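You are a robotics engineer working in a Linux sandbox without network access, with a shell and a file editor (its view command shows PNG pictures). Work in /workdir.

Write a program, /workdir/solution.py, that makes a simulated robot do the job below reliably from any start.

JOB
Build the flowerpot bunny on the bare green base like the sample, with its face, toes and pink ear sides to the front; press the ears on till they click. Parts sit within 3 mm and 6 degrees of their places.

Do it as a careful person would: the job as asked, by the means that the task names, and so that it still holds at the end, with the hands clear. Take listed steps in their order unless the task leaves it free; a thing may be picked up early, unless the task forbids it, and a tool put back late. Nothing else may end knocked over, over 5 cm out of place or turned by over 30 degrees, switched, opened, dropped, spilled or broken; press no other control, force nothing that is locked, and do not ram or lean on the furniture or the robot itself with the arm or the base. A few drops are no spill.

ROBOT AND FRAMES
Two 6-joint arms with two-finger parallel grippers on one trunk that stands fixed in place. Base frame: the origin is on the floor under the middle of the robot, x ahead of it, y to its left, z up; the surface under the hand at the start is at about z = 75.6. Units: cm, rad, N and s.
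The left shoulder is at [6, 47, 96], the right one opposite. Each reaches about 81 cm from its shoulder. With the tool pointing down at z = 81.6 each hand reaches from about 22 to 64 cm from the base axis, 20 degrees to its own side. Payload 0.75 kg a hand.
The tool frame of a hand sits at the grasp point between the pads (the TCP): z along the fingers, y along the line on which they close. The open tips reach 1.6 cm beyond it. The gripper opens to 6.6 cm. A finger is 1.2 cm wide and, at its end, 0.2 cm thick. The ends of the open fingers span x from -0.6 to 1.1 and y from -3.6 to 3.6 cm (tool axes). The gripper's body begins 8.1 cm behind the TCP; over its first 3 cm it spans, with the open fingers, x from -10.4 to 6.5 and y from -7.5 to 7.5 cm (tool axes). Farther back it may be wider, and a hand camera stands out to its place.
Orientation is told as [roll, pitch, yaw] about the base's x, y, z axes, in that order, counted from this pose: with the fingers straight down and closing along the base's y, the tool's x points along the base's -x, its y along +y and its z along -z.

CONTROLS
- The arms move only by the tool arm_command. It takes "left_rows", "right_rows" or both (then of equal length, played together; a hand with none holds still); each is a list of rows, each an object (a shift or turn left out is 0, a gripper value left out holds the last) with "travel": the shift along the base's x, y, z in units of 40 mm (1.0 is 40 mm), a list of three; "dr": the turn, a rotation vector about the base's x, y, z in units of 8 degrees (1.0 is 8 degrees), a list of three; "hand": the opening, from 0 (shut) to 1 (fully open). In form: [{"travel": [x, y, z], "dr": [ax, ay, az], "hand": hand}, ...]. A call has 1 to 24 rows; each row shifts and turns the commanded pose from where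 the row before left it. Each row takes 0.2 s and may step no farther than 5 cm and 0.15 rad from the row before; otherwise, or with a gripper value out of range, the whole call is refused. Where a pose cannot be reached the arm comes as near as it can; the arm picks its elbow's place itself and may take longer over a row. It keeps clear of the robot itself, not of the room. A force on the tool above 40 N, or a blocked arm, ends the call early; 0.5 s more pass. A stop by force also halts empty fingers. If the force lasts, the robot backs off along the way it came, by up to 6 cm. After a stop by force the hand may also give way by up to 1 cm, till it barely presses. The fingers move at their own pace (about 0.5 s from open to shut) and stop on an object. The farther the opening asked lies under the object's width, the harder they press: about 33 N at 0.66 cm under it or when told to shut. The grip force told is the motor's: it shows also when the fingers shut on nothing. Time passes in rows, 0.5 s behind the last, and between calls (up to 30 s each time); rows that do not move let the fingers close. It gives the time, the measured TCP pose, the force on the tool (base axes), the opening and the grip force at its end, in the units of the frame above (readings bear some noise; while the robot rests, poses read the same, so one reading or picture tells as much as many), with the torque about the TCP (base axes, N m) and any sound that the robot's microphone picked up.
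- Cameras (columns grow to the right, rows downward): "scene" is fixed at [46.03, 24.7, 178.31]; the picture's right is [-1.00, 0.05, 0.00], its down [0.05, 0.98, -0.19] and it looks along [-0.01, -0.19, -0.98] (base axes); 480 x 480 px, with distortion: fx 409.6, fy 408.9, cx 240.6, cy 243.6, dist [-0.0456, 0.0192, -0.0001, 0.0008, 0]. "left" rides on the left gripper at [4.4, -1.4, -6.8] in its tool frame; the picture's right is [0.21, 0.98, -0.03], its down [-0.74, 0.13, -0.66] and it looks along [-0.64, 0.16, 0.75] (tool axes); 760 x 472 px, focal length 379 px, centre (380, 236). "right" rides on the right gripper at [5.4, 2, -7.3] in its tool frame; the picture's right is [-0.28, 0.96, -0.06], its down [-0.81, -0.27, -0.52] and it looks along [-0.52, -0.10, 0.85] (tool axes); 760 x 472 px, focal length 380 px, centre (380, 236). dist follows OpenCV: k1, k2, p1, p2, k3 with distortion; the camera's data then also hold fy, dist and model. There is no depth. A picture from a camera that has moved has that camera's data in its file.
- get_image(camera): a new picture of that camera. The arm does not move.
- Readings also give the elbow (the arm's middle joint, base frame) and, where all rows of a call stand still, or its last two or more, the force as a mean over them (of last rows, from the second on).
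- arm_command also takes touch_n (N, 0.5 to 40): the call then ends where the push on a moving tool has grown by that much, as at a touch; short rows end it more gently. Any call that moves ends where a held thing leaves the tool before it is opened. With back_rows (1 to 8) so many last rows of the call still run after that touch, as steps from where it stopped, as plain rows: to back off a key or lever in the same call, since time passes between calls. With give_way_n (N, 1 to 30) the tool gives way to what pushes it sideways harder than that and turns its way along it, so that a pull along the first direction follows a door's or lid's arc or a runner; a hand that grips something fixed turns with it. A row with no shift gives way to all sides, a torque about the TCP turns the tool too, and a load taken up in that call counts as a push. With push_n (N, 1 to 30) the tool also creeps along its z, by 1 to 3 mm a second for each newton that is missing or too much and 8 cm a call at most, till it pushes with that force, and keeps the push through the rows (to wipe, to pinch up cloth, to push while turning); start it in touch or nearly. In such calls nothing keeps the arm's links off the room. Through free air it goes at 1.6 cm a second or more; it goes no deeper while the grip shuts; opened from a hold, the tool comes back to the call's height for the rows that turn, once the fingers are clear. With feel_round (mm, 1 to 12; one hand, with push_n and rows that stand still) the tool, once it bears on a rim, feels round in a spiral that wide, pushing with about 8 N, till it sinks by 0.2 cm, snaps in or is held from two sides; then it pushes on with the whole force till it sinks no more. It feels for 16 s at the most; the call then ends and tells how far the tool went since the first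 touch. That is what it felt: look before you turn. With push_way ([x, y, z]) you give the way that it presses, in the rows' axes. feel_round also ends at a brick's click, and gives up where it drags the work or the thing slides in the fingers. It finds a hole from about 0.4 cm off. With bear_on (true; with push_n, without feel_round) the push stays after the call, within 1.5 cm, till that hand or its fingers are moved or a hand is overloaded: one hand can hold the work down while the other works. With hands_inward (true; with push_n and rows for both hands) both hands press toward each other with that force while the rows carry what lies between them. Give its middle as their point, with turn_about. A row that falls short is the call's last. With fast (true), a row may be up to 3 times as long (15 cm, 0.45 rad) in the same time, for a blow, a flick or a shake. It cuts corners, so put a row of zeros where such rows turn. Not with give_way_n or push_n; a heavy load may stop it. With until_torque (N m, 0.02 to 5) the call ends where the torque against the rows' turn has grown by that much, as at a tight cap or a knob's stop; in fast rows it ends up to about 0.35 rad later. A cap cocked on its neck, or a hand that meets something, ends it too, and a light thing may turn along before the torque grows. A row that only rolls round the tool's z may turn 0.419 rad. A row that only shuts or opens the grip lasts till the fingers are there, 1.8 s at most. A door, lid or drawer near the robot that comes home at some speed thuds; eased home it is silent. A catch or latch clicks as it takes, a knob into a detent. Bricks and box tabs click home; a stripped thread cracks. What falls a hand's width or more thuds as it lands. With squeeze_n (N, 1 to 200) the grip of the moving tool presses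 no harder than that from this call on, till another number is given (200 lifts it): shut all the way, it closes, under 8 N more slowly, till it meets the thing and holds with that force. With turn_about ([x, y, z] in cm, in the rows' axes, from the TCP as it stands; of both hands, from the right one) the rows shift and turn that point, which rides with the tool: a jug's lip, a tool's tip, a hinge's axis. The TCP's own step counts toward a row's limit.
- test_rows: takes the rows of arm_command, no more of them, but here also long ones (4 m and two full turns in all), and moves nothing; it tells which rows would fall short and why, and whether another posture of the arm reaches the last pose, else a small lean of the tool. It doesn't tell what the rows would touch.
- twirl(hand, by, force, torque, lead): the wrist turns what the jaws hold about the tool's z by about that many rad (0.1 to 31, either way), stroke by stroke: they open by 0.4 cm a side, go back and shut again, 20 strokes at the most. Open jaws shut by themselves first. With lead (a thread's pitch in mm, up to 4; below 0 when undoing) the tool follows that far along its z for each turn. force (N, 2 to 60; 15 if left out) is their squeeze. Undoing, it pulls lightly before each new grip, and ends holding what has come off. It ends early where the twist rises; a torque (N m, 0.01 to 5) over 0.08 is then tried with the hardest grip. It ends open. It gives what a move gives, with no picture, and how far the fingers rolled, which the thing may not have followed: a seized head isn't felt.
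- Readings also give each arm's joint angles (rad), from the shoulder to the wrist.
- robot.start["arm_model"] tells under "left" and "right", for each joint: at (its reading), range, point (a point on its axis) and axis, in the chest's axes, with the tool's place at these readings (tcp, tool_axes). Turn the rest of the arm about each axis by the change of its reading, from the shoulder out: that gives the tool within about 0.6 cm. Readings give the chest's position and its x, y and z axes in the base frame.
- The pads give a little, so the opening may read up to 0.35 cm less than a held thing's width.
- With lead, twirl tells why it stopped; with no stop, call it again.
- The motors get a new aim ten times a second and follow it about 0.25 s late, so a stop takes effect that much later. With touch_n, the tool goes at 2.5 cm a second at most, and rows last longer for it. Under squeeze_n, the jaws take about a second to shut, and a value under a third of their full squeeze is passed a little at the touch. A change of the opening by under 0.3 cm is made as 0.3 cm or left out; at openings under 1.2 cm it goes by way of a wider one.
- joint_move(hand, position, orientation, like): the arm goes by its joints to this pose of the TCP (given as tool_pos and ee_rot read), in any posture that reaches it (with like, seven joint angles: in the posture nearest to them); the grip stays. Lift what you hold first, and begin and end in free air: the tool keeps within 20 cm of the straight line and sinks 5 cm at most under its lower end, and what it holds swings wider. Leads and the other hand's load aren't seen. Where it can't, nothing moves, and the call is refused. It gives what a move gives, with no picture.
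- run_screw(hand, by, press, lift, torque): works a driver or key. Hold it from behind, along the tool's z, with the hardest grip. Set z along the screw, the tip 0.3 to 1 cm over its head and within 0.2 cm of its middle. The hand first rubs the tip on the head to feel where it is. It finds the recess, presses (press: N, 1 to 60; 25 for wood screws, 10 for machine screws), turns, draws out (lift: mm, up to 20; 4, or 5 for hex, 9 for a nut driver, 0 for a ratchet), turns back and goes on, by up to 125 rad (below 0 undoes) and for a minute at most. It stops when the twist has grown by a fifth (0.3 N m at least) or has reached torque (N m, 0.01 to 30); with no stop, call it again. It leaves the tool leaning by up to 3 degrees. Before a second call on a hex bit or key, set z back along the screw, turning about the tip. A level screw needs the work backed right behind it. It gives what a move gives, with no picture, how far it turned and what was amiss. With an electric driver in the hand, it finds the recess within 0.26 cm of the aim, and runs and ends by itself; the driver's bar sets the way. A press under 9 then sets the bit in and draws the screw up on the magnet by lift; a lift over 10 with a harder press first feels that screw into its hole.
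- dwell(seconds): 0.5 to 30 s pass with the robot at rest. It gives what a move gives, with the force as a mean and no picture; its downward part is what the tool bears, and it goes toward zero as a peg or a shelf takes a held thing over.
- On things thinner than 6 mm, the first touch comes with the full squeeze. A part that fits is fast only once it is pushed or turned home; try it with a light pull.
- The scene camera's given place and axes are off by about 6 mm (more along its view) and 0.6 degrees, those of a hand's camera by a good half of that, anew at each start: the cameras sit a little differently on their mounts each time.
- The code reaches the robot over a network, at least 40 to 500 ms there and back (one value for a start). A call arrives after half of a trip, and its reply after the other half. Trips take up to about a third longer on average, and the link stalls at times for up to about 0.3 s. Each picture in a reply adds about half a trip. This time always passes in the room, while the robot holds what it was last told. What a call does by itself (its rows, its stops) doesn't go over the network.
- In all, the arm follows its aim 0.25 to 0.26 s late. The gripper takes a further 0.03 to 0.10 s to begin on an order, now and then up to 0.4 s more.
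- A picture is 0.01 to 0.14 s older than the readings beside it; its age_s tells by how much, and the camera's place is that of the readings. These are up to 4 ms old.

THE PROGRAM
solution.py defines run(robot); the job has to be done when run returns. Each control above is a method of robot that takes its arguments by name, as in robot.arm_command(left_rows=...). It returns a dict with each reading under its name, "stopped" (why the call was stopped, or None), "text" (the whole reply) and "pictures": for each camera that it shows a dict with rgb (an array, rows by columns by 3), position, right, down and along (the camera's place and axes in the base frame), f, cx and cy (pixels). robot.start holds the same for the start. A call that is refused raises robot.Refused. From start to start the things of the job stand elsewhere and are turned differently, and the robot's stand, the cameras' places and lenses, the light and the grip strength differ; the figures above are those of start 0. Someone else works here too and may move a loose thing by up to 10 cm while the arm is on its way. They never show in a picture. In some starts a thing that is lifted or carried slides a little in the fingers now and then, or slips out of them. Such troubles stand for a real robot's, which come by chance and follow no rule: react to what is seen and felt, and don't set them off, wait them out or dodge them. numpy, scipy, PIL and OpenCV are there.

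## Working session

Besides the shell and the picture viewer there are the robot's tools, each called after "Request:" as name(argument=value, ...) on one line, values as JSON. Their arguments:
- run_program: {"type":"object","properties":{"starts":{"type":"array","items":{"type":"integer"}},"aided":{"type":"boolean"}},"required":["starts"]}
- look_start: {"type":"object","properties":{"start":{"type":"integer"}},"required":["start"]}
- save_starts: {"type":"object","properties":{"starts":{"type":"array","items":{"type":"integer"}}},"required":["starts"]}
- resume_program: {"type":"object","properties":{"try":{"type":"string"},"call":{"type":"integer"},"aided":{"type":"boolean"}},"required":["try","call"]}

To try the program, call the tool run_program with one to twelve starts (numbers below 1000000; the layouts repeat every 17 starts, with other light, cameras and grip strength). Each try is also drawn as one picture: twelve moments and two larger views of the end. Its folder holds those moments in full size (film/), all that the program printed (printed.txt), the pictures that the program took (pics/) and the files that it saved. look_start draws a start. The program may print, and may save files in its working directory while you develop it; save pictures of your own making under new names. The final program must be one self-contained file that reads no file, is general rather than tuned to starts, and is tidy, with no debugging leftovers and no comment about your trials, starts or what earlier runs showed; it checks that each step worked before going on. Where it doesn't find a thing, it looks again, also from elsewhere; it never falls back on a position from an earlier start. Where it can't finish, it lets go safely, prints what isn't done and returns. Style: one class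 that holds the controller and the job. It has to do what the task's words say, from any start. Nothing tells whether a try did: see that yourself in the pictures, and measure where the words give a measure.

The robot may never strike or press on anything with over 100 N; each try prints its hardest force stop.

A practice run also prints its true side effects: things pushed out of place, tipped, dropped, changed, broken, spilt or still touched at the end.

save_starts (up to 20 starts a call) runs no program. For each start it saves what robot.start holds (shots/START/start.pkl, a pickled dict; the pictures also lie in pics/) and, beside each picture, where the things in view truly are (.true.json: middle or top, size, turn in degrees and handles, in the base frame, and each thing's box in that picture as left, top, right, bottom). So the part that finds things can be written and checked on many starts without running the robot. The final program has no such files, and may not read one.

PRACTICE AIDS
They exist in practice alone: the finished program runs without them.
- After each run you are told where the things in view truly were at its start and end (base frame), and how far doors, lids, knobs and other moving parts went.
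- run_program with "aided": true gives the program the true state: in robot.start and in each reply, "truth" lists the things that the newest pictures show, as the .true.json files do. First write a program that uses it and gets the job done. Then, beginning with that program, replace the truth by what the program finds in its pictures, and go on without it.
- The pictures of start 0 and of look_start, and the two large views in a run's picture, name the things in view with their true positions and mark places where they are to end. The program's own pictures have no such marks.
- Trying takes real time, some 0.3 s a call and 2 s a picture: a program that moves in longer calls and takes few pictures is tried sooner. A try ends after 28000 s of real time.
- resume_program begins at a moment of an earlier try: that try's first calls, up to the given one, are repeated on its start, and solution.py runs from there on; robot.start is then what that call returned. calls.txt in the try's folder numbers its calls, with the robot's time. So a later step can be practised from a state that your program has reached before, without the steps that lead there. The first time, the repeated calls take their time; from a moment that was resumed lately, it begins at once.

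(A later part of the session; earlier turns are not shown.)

```bash
cd /workdir && cat src/m_motion.py src/n_seeing.py; cat dev/sub.py; cat dev/mk.py; cat dev/wrap.py; cat dev/drops.py
```

```text
TABLE_GUESS = 75.6
AREA = (22, -58), (74, 52)
OPEN, THIN = 6.6, 1.2
TRUNK = 14, 105  # its front and its top
CLUTTER = 5  # the height up to which unknown things may lie on the table
REGRIP = 1.5
MOST_STEPS, MOST_SETBACKS = 80, 14
# How far above its seat a part passes the top of its peg, and how far above it the two begin to fit closely.
ENTRIES = {"paw": (0.72, 0.72), "carrot": (1.04, 1.04), "pot": (7.77, 3.2), "ruff": (2.76, 2.76), "head": (1.95, 1.95),
           "ear": (0.75, 0.75)}
# How far a seated part may shift, turn, rise and tilt.
LOOSE, SNUG = (0.08, 0.1, 0.03, 0.02), (0.03, 0.03, 0.03, 0.01)
CLOUD = 0.5 * np.vstack([np.eye(3), -np.eye(3)])
HAND_SPINE = np.array([(0, 0, -2), (0, 5, -8), (0, -5, -8), (3, 0, -8), (-8, 0, -11), (0, 0, -14), (0, 0, -20)])
SIZE_SPREAD = 0.04
VIEW_NOISE = np.array([0.03, 0.03, 0.03, 1e-3, 1e-3, 1e-3, 0.25])
SURE = 0.38  # the share of its outline that the pictures have to bear out for a part to count as found
SLACK = 0.12  # how far the two arms may disagree about a place
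# Ever wider searches for a thing: the doubt about its pose, the reaches in pixels and the handicap.
SEARCHES = ((0.5, (4, 3), 0), (1, (16, 6, 3), 0.025), (3.5, (45, 16, 6, 3), 0.06))
REST = np.array([0.2, -0.1, 1.6, 0.0, 1.3, 0.0])
SURVEY = np.array([
    [0.3, 0.1, 1.4, -0.3, 1.5, -1.1], [0.3, 0.3, 1.2, -0.3, 1.8, -0.4], [0.5, 0.3, 1.3, -0.1, 1.1, -2.5],
    [1.0, 0.5, 1.1, -0.9, 1.6, -2.3], [0.9, 0.5, 1.0, 0.0, 0.9, -1.9], [1.2, 0.2, 1.5, -0.7, 0.9, -1.9],
    [0.8, 0.3, 1.3, 0.7, 1.3, 0.7], [0.8, 0.4, 1.1, 0.4, 1.6, 1.0], [0.8, 0.3, 1.3, 0.6, 0.9, 1.6],
    [0.8, 0.0, 1.6, 0.2, 1.3, 2.0], [0.2, -0.2, 1.9, 0.7, 1.0, 2.2], [0.4, 0.1, 1.4, 0.2, 1.9, 0.6]])


class Setback(Exception):
    """A step did not come out as planned."""


class BunnyBuilder:
    def __init__(self, robot):
        self.robot = robot
        self.reply = robot.start
        self.random = np.random.default_rng(0)
        self.things, self.scale, self.table = [], 1.0, TABLE_GUESS
        self.arms = []
        for name, side in SIDES.items():
            model, picture = robot.start["arm_model"][name], robot.start["pictures"][name]
            tool = frame(model["tool_axes"], np.add(model["tcp"], robot.start["chest position"]))
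            plain = Record(side=side, root=shift(SHOULDER * [1, side, 1]))
            self.arms.append(Record(
                **vars(plain), plain=plain, name=name, bracket=inverse(tool) @ camera_pose(picture),
                error=np.zeros(ERRORS), heading=np.zeros(6), aim=None, landings=0, load=None,
                balance=np.ones(3, np.float32)))
        self.take_in(robot.start)

    # ------------------------------------------------------------ driving the arms

    def take_in(self, reply):
        """Notes a reply; the finer tool position sharpens the coarse joint readings."""
        self.reply = reply
        for arm in self.arms:
            if arm.load and arm.load.kind == "ear" and arm.load.goal:
                arm.load.clicked |= any(sound in str(reply.get("heard")) for sound in ("click", "snap"))
            q = np.array(reply[arm.name + "_joint angles"])[JOINTS]
            miss = reply[arm.name + "_tool_pos"] - tool_at(arm.plain, q)[:3, 3]
            arm.q = q + np.linalg.pinv(jacobian(arm, q)[:3]) @ miss + arm.error[:6]
            arm.tool = tool_at(arm, arm.q)
            arm.width, arm.squeeze = reply[arm.name + "_grip_width"], reply[arm.name + "_finger_force"]

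    def command(self, arm, rows, **options):
        """Plays some rows; returns what cut them short, if anything, after which the commanded pose is unknown."""
        self.take_in(self.robot.arm_command(**{arm.name + "_rows": rows}, **options))
        trouble = self.reply["stopped"] or next((v for k, v in self.reply.items() if "out of reach" in k), None)
        if trouble:
            arm.landings = 0
        return trouble

    def follow(self, arm, path, brace=0, heading=None):
        """Drives through a list of true joint angles, leading each joint by its sag, its stiction and a brace."""
        if not arm.landings:
            arm.aim = shift(0.4 * Z) @ tool_at(arm.plain, arm.q - arm.error[:6])
            arm.landings = 1
        rows = []
        for before, q in zip([arm.q, *path], path):
            moving = abs(q - before) > 7e-4
            arm.heading = np.where(moving, np.sign(q - before), arm.heading) if heading is None else heading
            aim = tool_at(arm.plain, q - arm.error[:6] + lead(arm, q, arm.heading) + brace)
            step = step_between(arm.aim, aim)
            count = int(max(norm(step[:3]) / 4.9, norm(step[3:]) / 0.148)) + 1
            rows += [{"travel": (step[:3] / count / 4).tolist(), "dr": np.degrees(step[3:] / count / 8).tolist()}] * count
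            arm.aim = aim
        for first in range(0, len(rows), 24):
            trouble = self.command(arm, rows[first:first + 24])
            if trouble:
                raise Setback(f"the {arm.name} arm was held up: {trouble}")

    def land(self, arm):
        """Corrects the belief about the commanded pose, which a stop resets, from where the arm rests in free air."""
        implied = tool_at(arm.plain, arm.q - arm.error[:6] + lead(arm, arm.q, arm.heading))
        arm.aim = nudge(arm.aim, step_between(arm.aim, implied) / min(arm.landings, 5))
        arm.landings += 1

    def glide(self, arm, goal, stride=1.5):
        """Moves the tool straight to a pose."""
        step = step_between(arm.tool, goal)
        count = int(max(norm(step[:3]) / stride, norm(step[3:]) / 0.08)) + 1
        path = joints_for(arm, nudge(arm.tool, np.outer(np.arange(1, count + 1) / count, step)))
        if abs(np.diff([arm.q, *path], axis=0)).max() > 1:
            raise Setback(f"the {arm.name} arm cannot reach straight on")
        self.follow(arm, [*path, path[-1]][:2 * count - 1])

    def creep(self, arm, goal, tolerance=0.12, point=PINCH):
        """Glides to a pose in free air, a few times if need be, learning the joints' sag, till a tool point is there."""
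        for attempt in range(5):
            self.glide(arm, goal)
            miss = norm((carry(arm.tool, point) - carry(goal, point)) * [1, 1, 0.5])
            if miss > 0.4 and attempt > 1:
                raise Setback(f"something is in the {arm.name} hand's way")
            self.land(arm)
            if miss < tolerance * (1 + attempt / 4):
                break
        print('  creep', attempt + 1, miss.round(2))  # DEV

    def wiggle(self, arm, goal, height, radius):
        """Lowers the tool from a height onto a pose in a widening spiral, so that a part finds its peg or hole."""
        share = np.linspace(0, 1, 21)
        offsets = carry(about(Z, 5 * np.pi * share + self.random.uniform(0, 2 * np.pi)), radius * X)
        offsets *= np.r_[0.3 + 0.7 * share[:-1], 0][:, None]
        self.follow(arm, list(joints_for(arm, shift(offsets + np.outer(height * (1 - share ** 0.6), Z)) @ goal)))

    def bear(self, arm, q, point, force, aside):
        """Keeps a posture, held by its stiction, while a tool point bears down and the wrist alone shifts it aside."""
        places = carry(tool_at(arm, q + 1e-5 * np.eye(7, 6)), point)
        slopes = (places[:6] - places[6]) / 1e-5
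        brace = -force * slopes[:, 2] / STIFFNESS
        brace[3:5] += np.linalg.lstsq(slopes[3:5].T, aside, rcond=0.1)[0]
        self.follow(arm, [q, q], brace, heading=np.eye(6)[1] * (force > 0))
        print('  BEAR', force, np.round(aside, 3), (carry(arm.tool, point) - places[6]).round(3), self.reply[arm.name + '_contact_force'])  # DEV

    def relax(self, arm):
        self.bear(arm, arm.q, PINCH, 0, np.zeros(3))

    def set_fingers(self, arm, width, **options):
        rows = [{"hand": float(np.clip(width / OPEN, 0, 1))}, {}]
        if self.command(arm, rows, **options):
            self.command(arm, rows, **options)

    # ------------------------------------------------------------ seeing

    def view_of(self, arm, picture):
        reading = joints_for(arm.plain, camera_pose(picture) @ inverse(arm.bracket))
        view = Record(arm=arm, rgb=np.ascontiguousarray(picture["rgb"], np.uint8), focal=picture["f"],
                      centre=np.array([picture["cx"], picture["cy"]]) - 0.5, reading=reading, rims={},
                      stances=[(a, reading if a is arm else a.q - a.error[:6], a.width) for a in self.arms])
        return self.register(view)

    def register(self, view):
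        """Works out from the calibration where the camera and the hands stood for a view."""
        view.camera = camera_at(view.arm, view.reading, view.arm.error)
        view.tools = {a.name: tool_at(a, q + a.error[:6]) for a, q, _ in view.stances}
        view.blockers = [b for a, q, width in view.stances for b in arm_blockers(a, q + a.error[:6], width)]
        view.free = free_pixels(view)
        return view

    def snap(self, arm):
        return self.view_of(arm, self.robot.get_image(camera=arm.name)["pictures"][arm.name])

    def place_of(self, thing, view=None):
        """A thing's pose in the room; that of a held thing is kept relative to the tool."""
        if thing.hand is None:
            return thing.pose
        return (view.tools[thing.hand.name] if view else thing.hand.tool) @ thing.pose

    def solid(self, thing, view=None):
        return SHAPES[thing.kind], self.place_of(thing, view) @ np.diag([self.scale] * 3 + [1])

    def trace(self, view, thing, reach):
        """A thing's outline in a view with the edges found near it, or None where it is out of sight."""
        shape, pose = self.solid(thing, view)
        if (abs(project(view, pose[:3, 3]) - view.centre) > view.centre + 500).any():
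            return None
        others = [(*self.solid(other, view), 0.0) for other in self.things if other is not thing]
        line = outline(view, shape, pose, view.blockers + others)
        if len(line.points) < 6:
            return None
        line.offsets, line.worth, line.polarity = edges_near(view, line, reach)
        firm = shape.firm[line.piece, None]
        line.offsets, line.slope, line.polarity = firm * line.offsets, firm * line.slope, firm * line.polarity
        slope, local = line.slope @ pose[:3, :3] / self.scale, (line.points - pose[:3, 3]) @ pose[:3, :3] / self.scale
        line.by_pose, line.by_scale = np.c_[slope, np.cross(local, slope)], (local * slope).sum(1)
        line.by_camera = -np.c_[line.slope, np.cross(line.points - view.camera[:3, 3], line.slope)]
        line.thing = thing
        return line

    def fit(self, views, moves, reaches=(8, 3), calibration=None, slack=0.0):
        """Fits things to views. Each move (things, pivot, spreads) lets some things move together.

        With calibration, a square root of the covariance of the arms' errors, these and the
        things' common scale are fitted too. The slack is how far the last view's camera may stand
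        from its reading. Returns the outlines with how well each point is met.
        """
        things = list({id(thing): thing for group, _, _ in moves for thing in group}.values())
        ways = [np.hstack([leeway(self.place_of(thing), pivot, spreads) * any(t is thing for t in group)
                           for group, pivot, spreads in moves]) for thing in things]
        own = 6 * len(moves) + 3
        shared = own + (0 if calibration is None else 1 + 2 * ERRORS)
        total = np.zeros(shared + 7 * len(views))
        views = [Record(**vars(view)) for view in views]
        lines = []
        for reach in reaches:
            lines, design = [], []
            for index, view in enumerate(views):
                mine = slice(shared + 7 * index, shared + 7 * index + 7)
                steady = camera_at(view.arm, view.reading, view.arm.error + 1e-5 * np.eye(ERRORS + 1, ERRORS))
                give = slack * (view is views[-1])
                view.camera = shift(give * total[own - 3:own]) @ nudge(steady[-1], total[mine][:6] * VIEW_NOISE[:6])
                for thing, way in zip(things, ways):
                    line = self.trace(view, thing, reach)
                    if line:
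                        block = np.zeros((len(line.points), len(total)))
                        block[:, :own] = np.c_[line.by_pose @ way, give * line.by_camera[:, :3]]
                        block[:, mine] = np.c_[line.by_camera, line.polarity[:, 0]] * VIEW_NOISE
                        if calibration is not None:
                            block[:, own] = SIZE_SPREAD * line.by_scale
                            block[:, own + 1:shared] = (line.by_camera @ step_between(steady[-1], steady[:-1]).T / 1e-5
                                                        @ np.split(calibration, 2)[int(view.arm.side < 0)])
                        line.offsets -= block[:, mine][:, 6:] * total[mine][6]
                        line.view = index
                        lines.append(line)
                        design.append(block)
            if not lines:
                break
            design = np.vstack(design)
            offsets, worth = np.vstack([a.offsets for a in lines]), np.vstack([a.worth for a in lines])
            step = np.zeros(len(total))
            if reach > 4:
                some = slice(None, None, 1 + len(design) // 900)
                trials = self.random.normal(size=(40, own)) * np.linspace(0, 1.2, 40)[:, None]
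                widths = np.geomspace(np.tile([reach / 2, reach / 4], 20), 0.8, 10)
                step[:own] = settle(design[some, :own], offsets[some], worth[some], total[:own], trials, widths)[0]
            widths = np.geomspace(min(reach / 2, 1.5), 0.7, 5)
            step, match = settle(design, offsets, worth, total, step[None], widths)
            for line, met in zip(lines, np.split(match.max(1), np.cumsum([len(a.points) for a in lines]))):
                line.met = met
            total += step
            for thing, way in zip(things, ways):
                thing.pose = thing.pose @ nudge(np.eye(4), way @ step[:own - 3])
            if calibration is not None:
                self.scale *= 1 + SIZE_SPREAD * step[own]
                amend(self.arms, calibration @ step[own + 1:shared])
        self.total = total  # DEV
        return lines

import glob as _g
def _f(f): return f if '/' in f else _g.glob('/workdir/src/'+f+'*')[0]
def sub(f,a,b):
    f=_f(f); s=open(f).read(); assert s.count(a)==1,(f,a,s.count(a)); open(f,'w').write(s.replace(a,b))
def between(f,a,b,new):
    f=_f(f); s=open(f).read(); i=s.index(a); j=s.index(b,i) if b else len(s); open(f,'w').write(s[:i]+new+s[j:])
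# python3 dev/mk.py [run start call]... : builds the logging version into solution.py
import sys,glob,base64,zlib,os,re
s=''.join(open(f).read() for f in sorted(glob.glob('/workdir/src/*.py')))+open('/workdir/dev/wrap.py').read()
r=[]; A=list(map(int,sys.argv[1:]))
for n,st,c in zip(A[::3],A[1::3],A[2::3]):
    d='/workdir/runs/%03d_start%d/'%(n,st); t=None
    import pickle
    L=pickle.load(open(d+'log.pkl','rb')); c0=min(int(f.split('_')[-1][:-4]) for f in glob.glob(d+'ck_*'))
    t=[x[2]['time'] for x in L[:c-c0+1] if 'time' in x[2]][-1]
    r.append((c,base64.b64encode(zlib.compress(open(d+'ck_%d.pkl'%c,'rb').read())).decode(),t))
s+='_RESUME=%r\n'%(r,)
if os.environ.get('EXTRA'): s+=open(os.environ['EXTRA']).read()
compile(s,'s','exec'); open('/workdir/solution.py','w').write(s)


# ---- dev wrapper
import pickle as _pk, time as _tm, traceback as _tb
np.set_printoptions(suppress=True, linewidth=200, legacy='1.25')
class _Log:
    def __init__(s,r): s._r=r; s.start=r.start; s.Refused=r.Refused; s.log=[('start',{},r.start)]; s.base=0
    def __getattr__(s,n):
        def f(**kw):
            r=getattr(s._r,n)(**kw); c={k:v for k,v in r.items() if k!='pictures'}
            c['pictures']={k:{a:b for a,b in p.items() if a!='rgb'} for k,p in (r.get('pictures') or {}).items()}
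            s.log.append((n,kw,c))
            for k,v in r.items():
                if 'sound' in k or 'hear' in k: print('  SOUND',k,v)
            return r
        return f
_fits=[]
def _n(b): return b.robot.base+len(b.robot.log)-1
def _state(b): return _pk.dumps({k:v for k,v in vars(b).items() if k not in('robot','chart','reply','views','total')})
_fit=BunnyBuilder.fit; _snap=BunnyBuilder.snap
def _snap2(b,arm):
    v=_snap(b,arm); v.call=len(b.robot.log)-1; return v
def _fit2(b,views,moves,*a,**k):
    b._before={id(t):t.pose for g,_,_ in moves for t in g}; _fit2.last=(views,moves,a); return _fit(b,views,moves,*a,**k)
def _show(b,tag,lines,thing):
    views,moves,a=_fit2.last; d=step_between(b._before[id(thing)],thing.pose)
    print(' ',_n(b),tag,thing.kind,'support',[round(support(lines,thing,i),2) for i in range(len(views))],'all %.2f'%support(lines),'moved',d[:3].round(2),np.degrees(d[3:]).round(1))
    st={k:v for k,v in vars(b).items() if k not in('robot','chart','reply','views','total','bare')}
    _fits.append((_n(b),tag,_pk.dumps((st,thing,[Record(call=v.call,arm=v.arm,stances=v.stances) for v in views],moves,a,[(t,b._before[id(t)]) for g,_,_ in moves for t in g]))))
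def _checkpoint(b):
    print('CHECKPOINT',_n(b),'t',b.reply.get('time')); open('ck_%d.pkl'%_n(b),'wb').write(_state(b))
BunnyBuilder.fit=_fit2; BunnyBuilder.show=_show; BunnyBuilder.checkpoint=_checkpoint; BunnyBuilder.snap=_snap2
def run(robot):
    r=_Log(robot); t=_tm.time()
    try:
        if r.start['time']>0:
            import base64,zlib
            R=min(_RESUME,key=lambda e:abs(e[2]-r.start['time']))
            b=object.__new__(BunnyBuilder); vars(b).update(_pk.loads(zlib.decompress(base64.b64decode(R[1])))); b.robot=r; r.base=R[0]
            for x in b.things: x.goal=getattr(x,'goal',x.seat)
            b.take_in(r.start)
        else: b=BunnyBuilder(r)
        b.work()
    except (Exception,SystemExit): print(_tb.format_exc()[-700:])
    finally: _pk.dump(r.log,open('log.pkl','wb')); _pk.dump(_fits,open('fits.pkl','wb')); print('wall %.0f cpu %.0f'%(_tm.time()-t,_tm.process_time()))
_out=open('out.txt','w'); _print=print
def print(*a):
    _print(*a,file=_out,flush=True)
    if str(a[0])[:1] not in ' ' and not str(a[0]).startswith(('find','CHECK','PLAN','jaws','cal')): _print(*a)

_command=BunnyBuilder.command; _due={'pot':2,'head':2,'ruff':1}; _rng=np.random.default_rng()
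def _command2(b,arm,rows,**o):
    if arm.load and _due.get(arm.load.kind,0) and len(rows)>=7 and sum(norm(r.get('travel',[0,0,0])) for r in rows)>2.5 and _rng.uniform()<.8:
        _due[arm.load.kind]-=1; k=int(_rng.integers(4,min(len(rows),14))); rows=[dict(r) for r in rows[:k]]
        rows[-2]['hand']=min(1,(arm.width+.9)/OPEN); print('DROP',arm.load.kind,k)
        _command(b,arm,rows); _command(b,arm,[{'hand':0},{}]); arm.landings=0
        return 'let go for a test'
    return _command(b,arm,rows,**o)
BunnyBuilder.command=_command2
```

```bash
cd /workdir && cat src/d_models.py; cat dev/replay.py; cat dev/score.py; sed -n 1,40p src/a_geometry.py
```

```text
# ---------------------------------------------------------------- shapes of the things
# A thing is a set of convex pieces. Its origin lies under its middle and its front faces -y.

WHITE, GREEN, BLUE, ORANGE = (235, 228, 215), (140, 185, 100), (155, 185, 225), (235, 155, 90)
WOOD, PINE, PINK, DARK, HOLE = (200, 155, 95), (230, 200, 135), (220, 140, 160), (35, 30, 28), (45, 28, 24)
FOLIAGE = (130, 175, 95)  # its outline is too vague to tell a pose


def circle(corners):
    return about(Z, np.arange(corners) * 2 * np.pi / corners)[:, :2, 0]


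SQUARE, ROUND = grid([-1, 1], [-1, 1]), circle(40)


def loft(rings, at=(0, 0, 0), section=ROUND):
    """Corner points of a stack of rings, each given as (height, radius) or (height, x radius, y radius)."""
    return np.vstack([np.c_[section * ring[1:], np.full(len(section), ring[0])] for ring in rings]) + at


def bead(radii, pose):
    return carry(pose, loft([(np.cos(a), np.sin(a)) for a in np.linspace(0.15, np.pi - 0.15, 8)])[::2] * radii)


def spot(radius, at):
    return loft([(-1 / 200, radius), (1 / 200, radius)], at)


def plate(outline, front, back):
    """Corner points of an upright plate whose outline is given as (height, half width)."""
    return np.array([(side * half, y, z) for z, half in outline for side in (-1, 1) for y in (front, back)])


def mirrored(colour, points):
    return [(colour, points), (colour, points * [-1, 1, 1])]


def oval(power):
    return np.sign(ROUND) * abs(ROUND) ** power


def on_face(swing, rise, depth=2.485):
    return shift(1.9 * Z) @ about(Z, swing) @ about(X, -rise) @ shift(-depth * Y)


PIECES = {
    "base": [(GREEN, loft([(0, 5.49), (1.45 - 1 / 20, 5.49), (1.45, 5.49 - 1 / 20)])),
             (WOOD, loft([(1.45, 0.371), (9.07, 0.371), (9.234, 0.23)], (0, 1.145, 0))),
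             *mirrored(WOOD, loft([(1.45, 0.255, 0.745), (2.00, 0.255, 0.745), (2.17, 0.21, 0.69)],
                                  (1.523, -3.425, 0), SQUARE)),
             ((35, 50, 25), spot(0.40, (4.20, -0.74, 1.45)))],
    "paw": [(WHITE, loft([(0, 1.11, 1.62), (1.03, 1.11, 1.62), (1.28, 1.03, 1.50), (1.406, 0.89, 1.33)],
                         section=oval(0.85))),
            (PINK, spot(0.492, (0, 0.294, 1.406))), (PINK, spot(0.195, (0, -0.852, 1.406))),
            *mirrored(PINK, spot(0.195, (0.479, -0.611, 1.406)))],
    "pot": [(WHITE, loft([(0, 2.76), (1.08, 2.76)])), (WHITE, loft([(1.08, 2.60), (4.951, 1.90)])),
            (HOLE, spot(0.42, (0, 0, 4.951)))],
    "ruff": [(BLUE, np.r_[loft([(0.157, 2.384), (0.728, 2.384)], section=circle(84)), loft([(0, 1.75), (0.87, 1.75)])]),
             (HOLE, spot(0.50, (0, 0, 0.87)))],
    "head": [(WHITE, loft([(z, np.sqrt(2.478 ** 2 - (z - 1.897) ** 2)) for z in np.linspace(0, 3.80, 16)])),
             *mirrored(WOOD, loft([(3.80, 0.185), (4.46, 0.185), (4.565, 0.11)], (1.00, 0, 0))),
             *mirrored(DARK, bead((0.21, 0.05, 0.24), on_face(0.379, 0.245))),
             *mirrored(PINK, bead((0.36, 0.05, 0.264), on_face(0.659, -0.115))),
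             (PINK, bead((0.34, 0.194, 0.19), on_face(0, -0.033)))],
    "ear": [(WHITE, plate([(0, 0.50), (1, 0.675), (2, 0.80), (3, 0.865), (4, 0.785), (4.55, 0.664), (5.19, 0.42),
                           (5.56, 0.06)], -0.459, 0.459)),
            (PINK, plate([(1.06, 0.30), (2, 0.43), (3, 0.50), (4, 0.426), (4.60, 0.25), (4.83, 0.09)],
                         -0.459 - 1 / 50, -0.459))],
    "carrot": [(ORANGE, loft([(0, 0.255), (0.20, 0.36), (2, 0.36)])),
               (ORANGE, loft([(0.55, 1 / 4), (2.46, 0.645), (3.58, 0.755), (4.34, 0.735), (4.63, 0.455)])),
               (FOLIAGE, loft([(4.63, 0.25), (5.75, 0.63), (6.09, 0.5)], section=circle(8)))],
    "holder": [(PINE, loft([(0, 6.20, 1.91), (1.53, 6.20, 1.91)], section=SQUARE))],
    "room for ears": [(WHITE, loft([(0, 6.8, 2.5), (7.2, 6.8, 2.5)], section=SQUARE))],
    "plinth": [(WOOD, loft([(0, 5.70), (2.05, 5.70)], section=SQUARE))],
}
FLOOR, DOWEL = 1.46, np.array([0, 1.145, 0])
SEATS = [("paw", (1.523, -3.425, FLOOR)), ("paw", (-1.523, -3.425, FLOOR)), ("carrot", (4.2, -0.74, 0.46)),
         ("pot", DOWEL + FLOOR * Z), ("ruff", DOWEL + 6.41 * Z), ("head", DOWEL + 7.26 * Z),
         ("ear", DOWEL + (1, 0, 11.08)), ("ear", DOWEL + (-1, 0, 11.08))]
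PIECES["sample"] = PIECES["plinth"] + [(colour, points + at + 2.15 * Z) for kind, at in [("base", 0), *SEATS]
                                       for colour, points in PIECES[kind][:2]]
FINGER = np.array([(-0.18, 0.01, 1.66), (0.81, 0.01, 1.66), (-0.18, 0.2, 1.66), (0.81, 0.2, 1.66),
                   (-2.557, 0.657, -5), (1.857, 0.657, -5), (-2.67, 2.55, -5), (2.14, 3.142, -5)])
PIECES["jaws"] = [(DARK, (FINGER + 3.3 * Y) * [1, side, 1]) for side in (1, -1)]
# The paint that tells front from back: its colour, the way it faces, spots that bear it and plain spots beside them.
MARKS = {"head": (DARK, -Y, on_face([0.38, -0.38], 0.245)[:, :3, 3], on_face([0.1, -0.1], 0.3)[:, :3, 3]),
         "ear": (PINK, -Y, grid([0], [-0.48], [1.6, 4.2]), grid([0], [-0.48], [0.5, 5.15])),
         "paw": (PINK, Z, grid([0.479, -0.479], [-0.611], [1.42]), grid([0.45, -0.45], [0.95], [1.42]))}

# The ways in which a thing can lie, as turns from upright: the usual way, two that suit a bare table, and others.
RESTS = {"base": [0 * X], "sample": [0 * X], "holder": [0 * X], "ruff": [0 * X], "carrot": [1.48 * X],
         "paw": [0 * X, np.pi / 2 * Y, np.pi * Y], "pot": [0 * X, 1.79 * X, np.pi * X],
         "ear": [0 * X, np.pi / 2 * X, -np.pi / 2 * X, 1.25 * X, 1.9 * X, np.pi / 2 * Y],
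         "head": [0 * X, 1.3 * X, -1.3 * X, 0.9 * X, 1.75 * X, 2.2 * X, 2.665 * X]}
# How many turns about its own axis leave a thing's outline much the same.
LOOKALIKES = {"base": 24, "sample": 12, "holder": 1, "ruff": 3, "carrot": 1, "paw": 2, "pot": 1, "ear": 2, "head": 16}

# The turns, in degrees, under which a thing that lies in its usual way is looked for.
YAWS = {"base": [0], "sample": range(0, 360, 30), "holder": range(0, 180, 10), "ruff": [0], "pot": [0], "head": [0],
        "carrot": range(0, 360, 15), "paw": range(0, 180, 45), "ear": range(0, 180, 15)}
_LC={}
def fits(n,s): return pickle.load(open(glob.glob('/workdir/runs/%03d_start%d/fits.pkl'%(n,s))[0],'rb'))
def pic_of(n,s,call):
    if (n,s) not in _LC:
        d=glob.glob('/workdir/runs/%03d_start%s'%(n,s))[0]; L=load2(n,s,False)
        fs=sorted([f for f in glob.glob(d+'/pics/*.png') if not os.path.basename(f).startswith('000_')],key=lambda f:int(os.path.basename(f).split('_')[0]))
        I=[i for i,x in enumerate(L) if i and x[2]['pictures']]; _LC[n,s]=L,dict(zip(I[::-1],fs[::-1]))
    L,F=_LC[n,s]; p=dict(list(L[call][2]['pictures'].values())[0]); p['rgb']=cv2.imread(F[call])[...,::-1]; return p,L[call][2].get('truth')
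def restore(n,s,entry,before=True):
    st,thing,vs,moves,a,bef=pickle.loads(entry[2]); b=object.__new__(BunnyBuilder); vars(b).update(st); V=[]
    for w in vs:
        p,tr=pic_of(n,s,w.call); v=b.view_of(w.arm,p); v.stances=w.stances; v.truth=tr; V.append(b.register(v))
    if before:
        for t,p in bef: t.pose=p
    return b,thing,V,moves,a
def draw(b,thing,V,L,r=4.5,n=300,label='',dots=True):
    for l in L: l.good=l.met>.3
    o=[]
    for i,v in enumerate(V):
        c=b.middle_of(thing); im=overlay(v,[l for l in L if l.view==i and dots],c,r,n)
        up=np.diff(project(v,np.array([c,c+Z])),axis=0)[0]; k=int(np.round(np.arctan2(up[0],up[1])/(np.pi/2)))
        o.append(cv2.putText(np.ascontiguousarray(np.rot90(im,-k)),label+' %.2f'%support(L,thing,i),(3,13),0,.45,(255,255,0),1,cv2.LINE_AA))
    return o
if __name__=='__main__' and sys.argv[0].endswith('see.py'):
    ims=[]
    for n,s,calls in eval(sys.argv[1]):
        for e in fits(n,s):
            if e[0] in calls:
                b,t,V,moves,a=restore(n,s,e); L=b.fit(V,moves,*a,slack=.12*(len(V)==2)); ims+=draw(b,t,V,L,float(os.environ.get('R',4.5)),int(os.environ.get('N',300)),'%d:%d'%(s,e[0]),not os.environ.get('RAW'))
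    mont(ims,int(os.environ.get('C',4)))

def ck(n,s,c=None):
    d='/workdir/runs/%03d_start%d/'%(n,s); c=c if c is not None else max(int(f.split('_')[-1][:-4]) for f in glob.glob(d+'ck_*'))
    b=object.__new__(BunnyBuilder); vars(b).update(pickle.load(open(d+'ck_%d.pkl'%c,'rb'))); return b
def survey_of(n,s,a=0,z=None,c=None):
    L=load2(n,s,False); C=sorted(int(f.split('_')[-1][:-4]) for f in glob.glob('/workdir/runs/%03d_start%d/ck_*'%(n,s))); z=z or C[1]
    b=ck(n,s,z if c is None else c); V=[]; b.take_in(L[0][2])
    for i in range(1,z+1-C[0]):
        if L[i][0]!='get_image': b.take_in(L[i][2])
        elif i>a-C[0]:
            p,tr=pic_of(n,s,i); v=b.view_of(b.arms[L[i][1]['camera']=='right'],p); v.truth=tr; V.append(v)
    return b,V
def looks(b,V,p,L=(),r=5,n=250,k=6):
    return [overlay(v,[l for l in L if l.view==i],p,r,n) for i,v in enumerate(b.best_views(V,np.array(p),k))]
# final truth of aided runs relative to the base
exec(open('dev/env.py').read())
for d in sorted(glob.glob('runs/%03d_start*'%int(sys.argv[1]))):
    if not os.path.exists(d+"/log.pkl"): continue
    s=int(d.split('start')[1]); L=load2(int(sys.argv[1]),s,False); o=[]
    for n,k,r in L[::-1]:
        T=[t for t in r.get('truth') or [] if t['name'] in NAMES]; B=[t for t in T if NAMES[t['name']]=='base']
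        if B and n=='get_image': break
    F=inverse(shift([*B[0]['centre'][:2],B[0]['foot_top_z'][0]])@about(Z,np.radians(B[0]['yaw']))); sc=(B[0]['foot_top_z'][1]-B[0]['foot_top_z'][0])/9.234
    for kind,at in SEATS:
        c=[(carry(F,[*t['centre'][:2],t['foot_top_z'][0]])-np.array(at)*sc,t) for t in T if NAMES[t['name']]==kind]
        if not c: o.append(kind+'?'); continue
        e,t=min(c,key=lambda a:norm(a[0])); o.append('%s %.2f/%d'%(kind[:3],norm(e),t.get('tilt',0))+('' if kind in ROUND_KINDS else '/y%d'%((t['yaw']-B[0]['yaw']+180)%360-180)))
    print(s,*o)
"""Builds the flowerpot bunny on its green base with two soft arms and their hand cameras.

Lengths are in cm and angles in rad. A pose is a 4 x 4 matrix; most helpers also take stacks of them.
"""
import itertools
from types import SimpleNamespace as Record

import cv2
import numpy as np
from scipy import ndimage, sparse
from scipy.sparse.csgraph import connected_components
from scipy.spatial import ConvexHull
from scipy.spatial.transform import Rotation

# ---------------------------------------------------------------- poses

X, Y, Z = np.eye(3)


def norm(v):
    return np.linalg.norm(v, axis=-1)


def unit(v):
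    return v / np.maximum(norm(v), 1e-9)[..., None]


def shift(p):
    p = np.asarray(p, float)
    pose = np.tile(np.eye(4), p.shape[:-1] + (1, 1))
    pose[..., :3, 3] = p
    return pose


def turn(v):
    v = np.asarray(v, float)
    pose = shift(0 * v)
    pose[..., :3, :3] = Rotation.from_rotvec(v.reshape(-1, 3)).as_matrix().reshape(v.shape + (3,))
    return pose
```

```bash
cd /workdir && grep -n "def support" -B2 -A32 src/e_vision.py; for s in 145 155 156 164 159; do echo == $s; grep -v "^  " runs/028_start$s/out.txt | cut -c1-150 | grep -v "^find\|^jaws" | tail -22; done
```

```text
161-
162-
163:def support(lines, thing=None, view=None):
164-    """The share of the outlines, of one thing or view or of all, that the pictures bear out."""
165-    met = [a.met[a.rim] for a in lines if (thing is None or a.thing is thing) and view in (None, a.view)]
166-    return sum(map(np.sum, met)) / (sum(map(len, met)) + 8)
167-
168-
169-def refuted(lines, thing, least):
170-    """Whether enough of a thing's outline is in sight to tell that the pictures do not bear it out."""
171-    return sum(a.rim.sum() for a in lines if a.thing is thing) > 40 and support(lines, thing) < least
172-
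173-
174-def evidence(lines):
175-    return sum((line.met[line.rim] - 0.15).sum() for line in lines)
176-
177-
178-# ---------------------------------------------------------------- finding things
179-
180-TILE = 10.0
181-PALETTE = looks_of([WHITE, GREEN, BLUE, ORANGE, PINE])
182-COMPASS = circle(12)
183-
184-
185-def rim_map(view, paint):
186-    """For each outward direction, how well each pixel of the halved picture passes for the rim of a paint."""
187-    if paint not in view.rims:
188-        colours = cv2.pyrDown(view.rgb) * view.arm.balance
189-        unlike = unlikeness(tint(colours), PALETTE[paint])
190-        down, right = np.gradient(colours, axis=(0, 1))
191-        xx, xy, yy = [np.einsum("ijk,ijk->ij", a, b) for a, b in ((right, right), (right, down), (down, down))]
192-        faint = (3 + 0.05 * colours.max(2)) ** 2
193-        layers = []
194-        for x, y in COMPASS.tolist():
195-            jump = x * x * xx + 2 * x * y * xy + y * y * yy
== 145
CHECKPOINT 823 t 1658.0
Setback: no loose pot is in sight
CHECKPOINT 823 t 1658.0
CHECKPOINT 895 t 1810.4
Setback: no loose pot is in sight
CHECKPOINT 895 t 1810.4
CHECKPOINT 966 t 1967.9
Setback: no loose pot is in sight
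CHECKPOINT 966 t 1967.9
CHECKPOINT 1038 t 2125.6
Setback: no loose pot is in sight
CHECKPOINT 1038 t 2125.6
CHECKPOINT 1110 t 2274.4
Setback: no loose pot is in sight
CHECKPOINT 1110 t 2274.4
CHECKPOINT 1180 t 2415.5
Setback: no loose pot is in sight
CHECKPOINT 1180 t 2415.5
CHECKPOINT 1252 t 2559.4
Setback: no loose pot is in sight
Not done: the pot is not in its seat; the ruff is not in its seat; the head is not in its seat; the ear is not in its seat; the ear is not in its seat
wall 3645 cpu 528
== 155
CHECKPOINT 763 t 1644.4
Setback: no loose pot is in sight
CHECKPOINT 763 t 1644.4
CHECKPOINT 819 t 1770.0
Setback: no loose pot is in sight
CHECKPOINT 819 t 1770.0
CHECKPOINT 875 t 1897.9
Setback: no loose pot is in sight
CHECKPOINT 875 t 1897.9
CHECKPOINT 931 t 2025.2
Setback: no loose pot is in sight
CHECKPOINT 931 t 2025.2
CHECKPOINT 1002 t 2218.8
Setback: no loose pot is in sight
CHECKPOINT 1002 t 2218.8
CHECKPOINT 1058 t 2320.2
Setback: no loose pot is in sight
CHECKPOINT 1058 t 2320.2
CHECKPOINT 1114 t 2441.4
Setback: no loose pot is in sight
Not done: the pot is not in its seat; the ruff is not in its seat; the head is not in its seat; the ear is not in its seat; the ear is not in its seat
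wall 3528 cpu 524
== 156
CHECKPOINT 717 t 1624.7
Setback: no loose pot is in sight
CHECKPOINT 717 t 1624.7
CHECKPOINT 788 t 1802.9
Setback: no loose pot is in sight
CHECKPOINT 788 t 1802.9
CHECKPOINT 860 t 1983.5
Setback: no loose pot is in sight
CHECKPOINT 860 t 1983.5
CHECKPOINT 931 t 2151.1
Setback: no loose pot is in sight
CHECKPOINT 931 t 2151.1
CHECKPOINT 1001 t 2314.9
Setback: no loose pot is in sight
CHECKPOINT 1001 t 2314.9
CHECKPOINT 1087 t 2526.2
Setback: no loose pot is in sight
CHECKPOINT 1087 t 2526.2
CHECKPOINT 1160 t 2701.4
Setback: no loose pot is in sight
Not done: the pot is not in its seat; the ruff is not in its seat; the head is not in its seat; the ear is not in its seat; the ear is not in its seat
wall 3904 cpu 527
== 164
CHECKPOINT 847 t 1935.9
Setback: no loose pot is in sight
CHECKPOINT 847 t 1935.9
CHECKPOINT 918 t 2106.2
Setback: no loose pot is in sight
CHECKPOINT 918 t 2106.2
CHECKPOINT 988 t 2275.0
Setback: no loose pot is in sight
CHECKPOINT 988 t 2275.0
CHECKPOINT 1058 t 2427.0
PLAN 2 carrot right 0.31
Setback: the carrot does not sit in its place
CHECKPOINT 1087 t 2477.9
CHECKPOINT 1164 t 2650.7
PLAN 2 carrot right 1.0
CHECKPOINT 1194 t 2701.1
Setback: no loose pot is in sight
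CHECKPOINT 1194 t 2701.1
CHECKPOINT 1257 t 2815.0
Setback: no loose pot is in sight
Not done: the pot is not in its seat; the ruff is not in its seat; the head is not in its seat; the ear is not in its seat; the ear is not in its seat
wall 3909 cpu 540
== 159
FOUND head 0.76 [43.4 -1.5 78.2] [-0.01  0.    1.  ]
CHECKPOINT 798 t 1487.5
PLAN 5 head right 0.74
Setback: the base is not where it was
CHECKPOINT 816 t 1529.0
CHECKPOINT 845 t 1578.0
PLAN 5 head right 0.29
CHECKPOINT 853 t 1603.3
PLAN 5 head right 0.16
DROP head 5
Setback: the right arm was held up: let go for a test
CHECKPOINT 867 t 1628.2
FOUND head 0.74 [ 45.9 -25.5  78.3] [-0.02  0.    1.  ]
CHECKPOINT 945 t 1789.8
PLAN 5 head right 0.17
CHECKPOINT 975 t 1846.5
PLAN 6 ear right 0.08
CHECKPOINT 1014 t 1889.3
PLAN 7 ear right 0.17
CHECKPOINT 1067 t 1943.7
The bunny is built.
wall 3041 cpu 386
```

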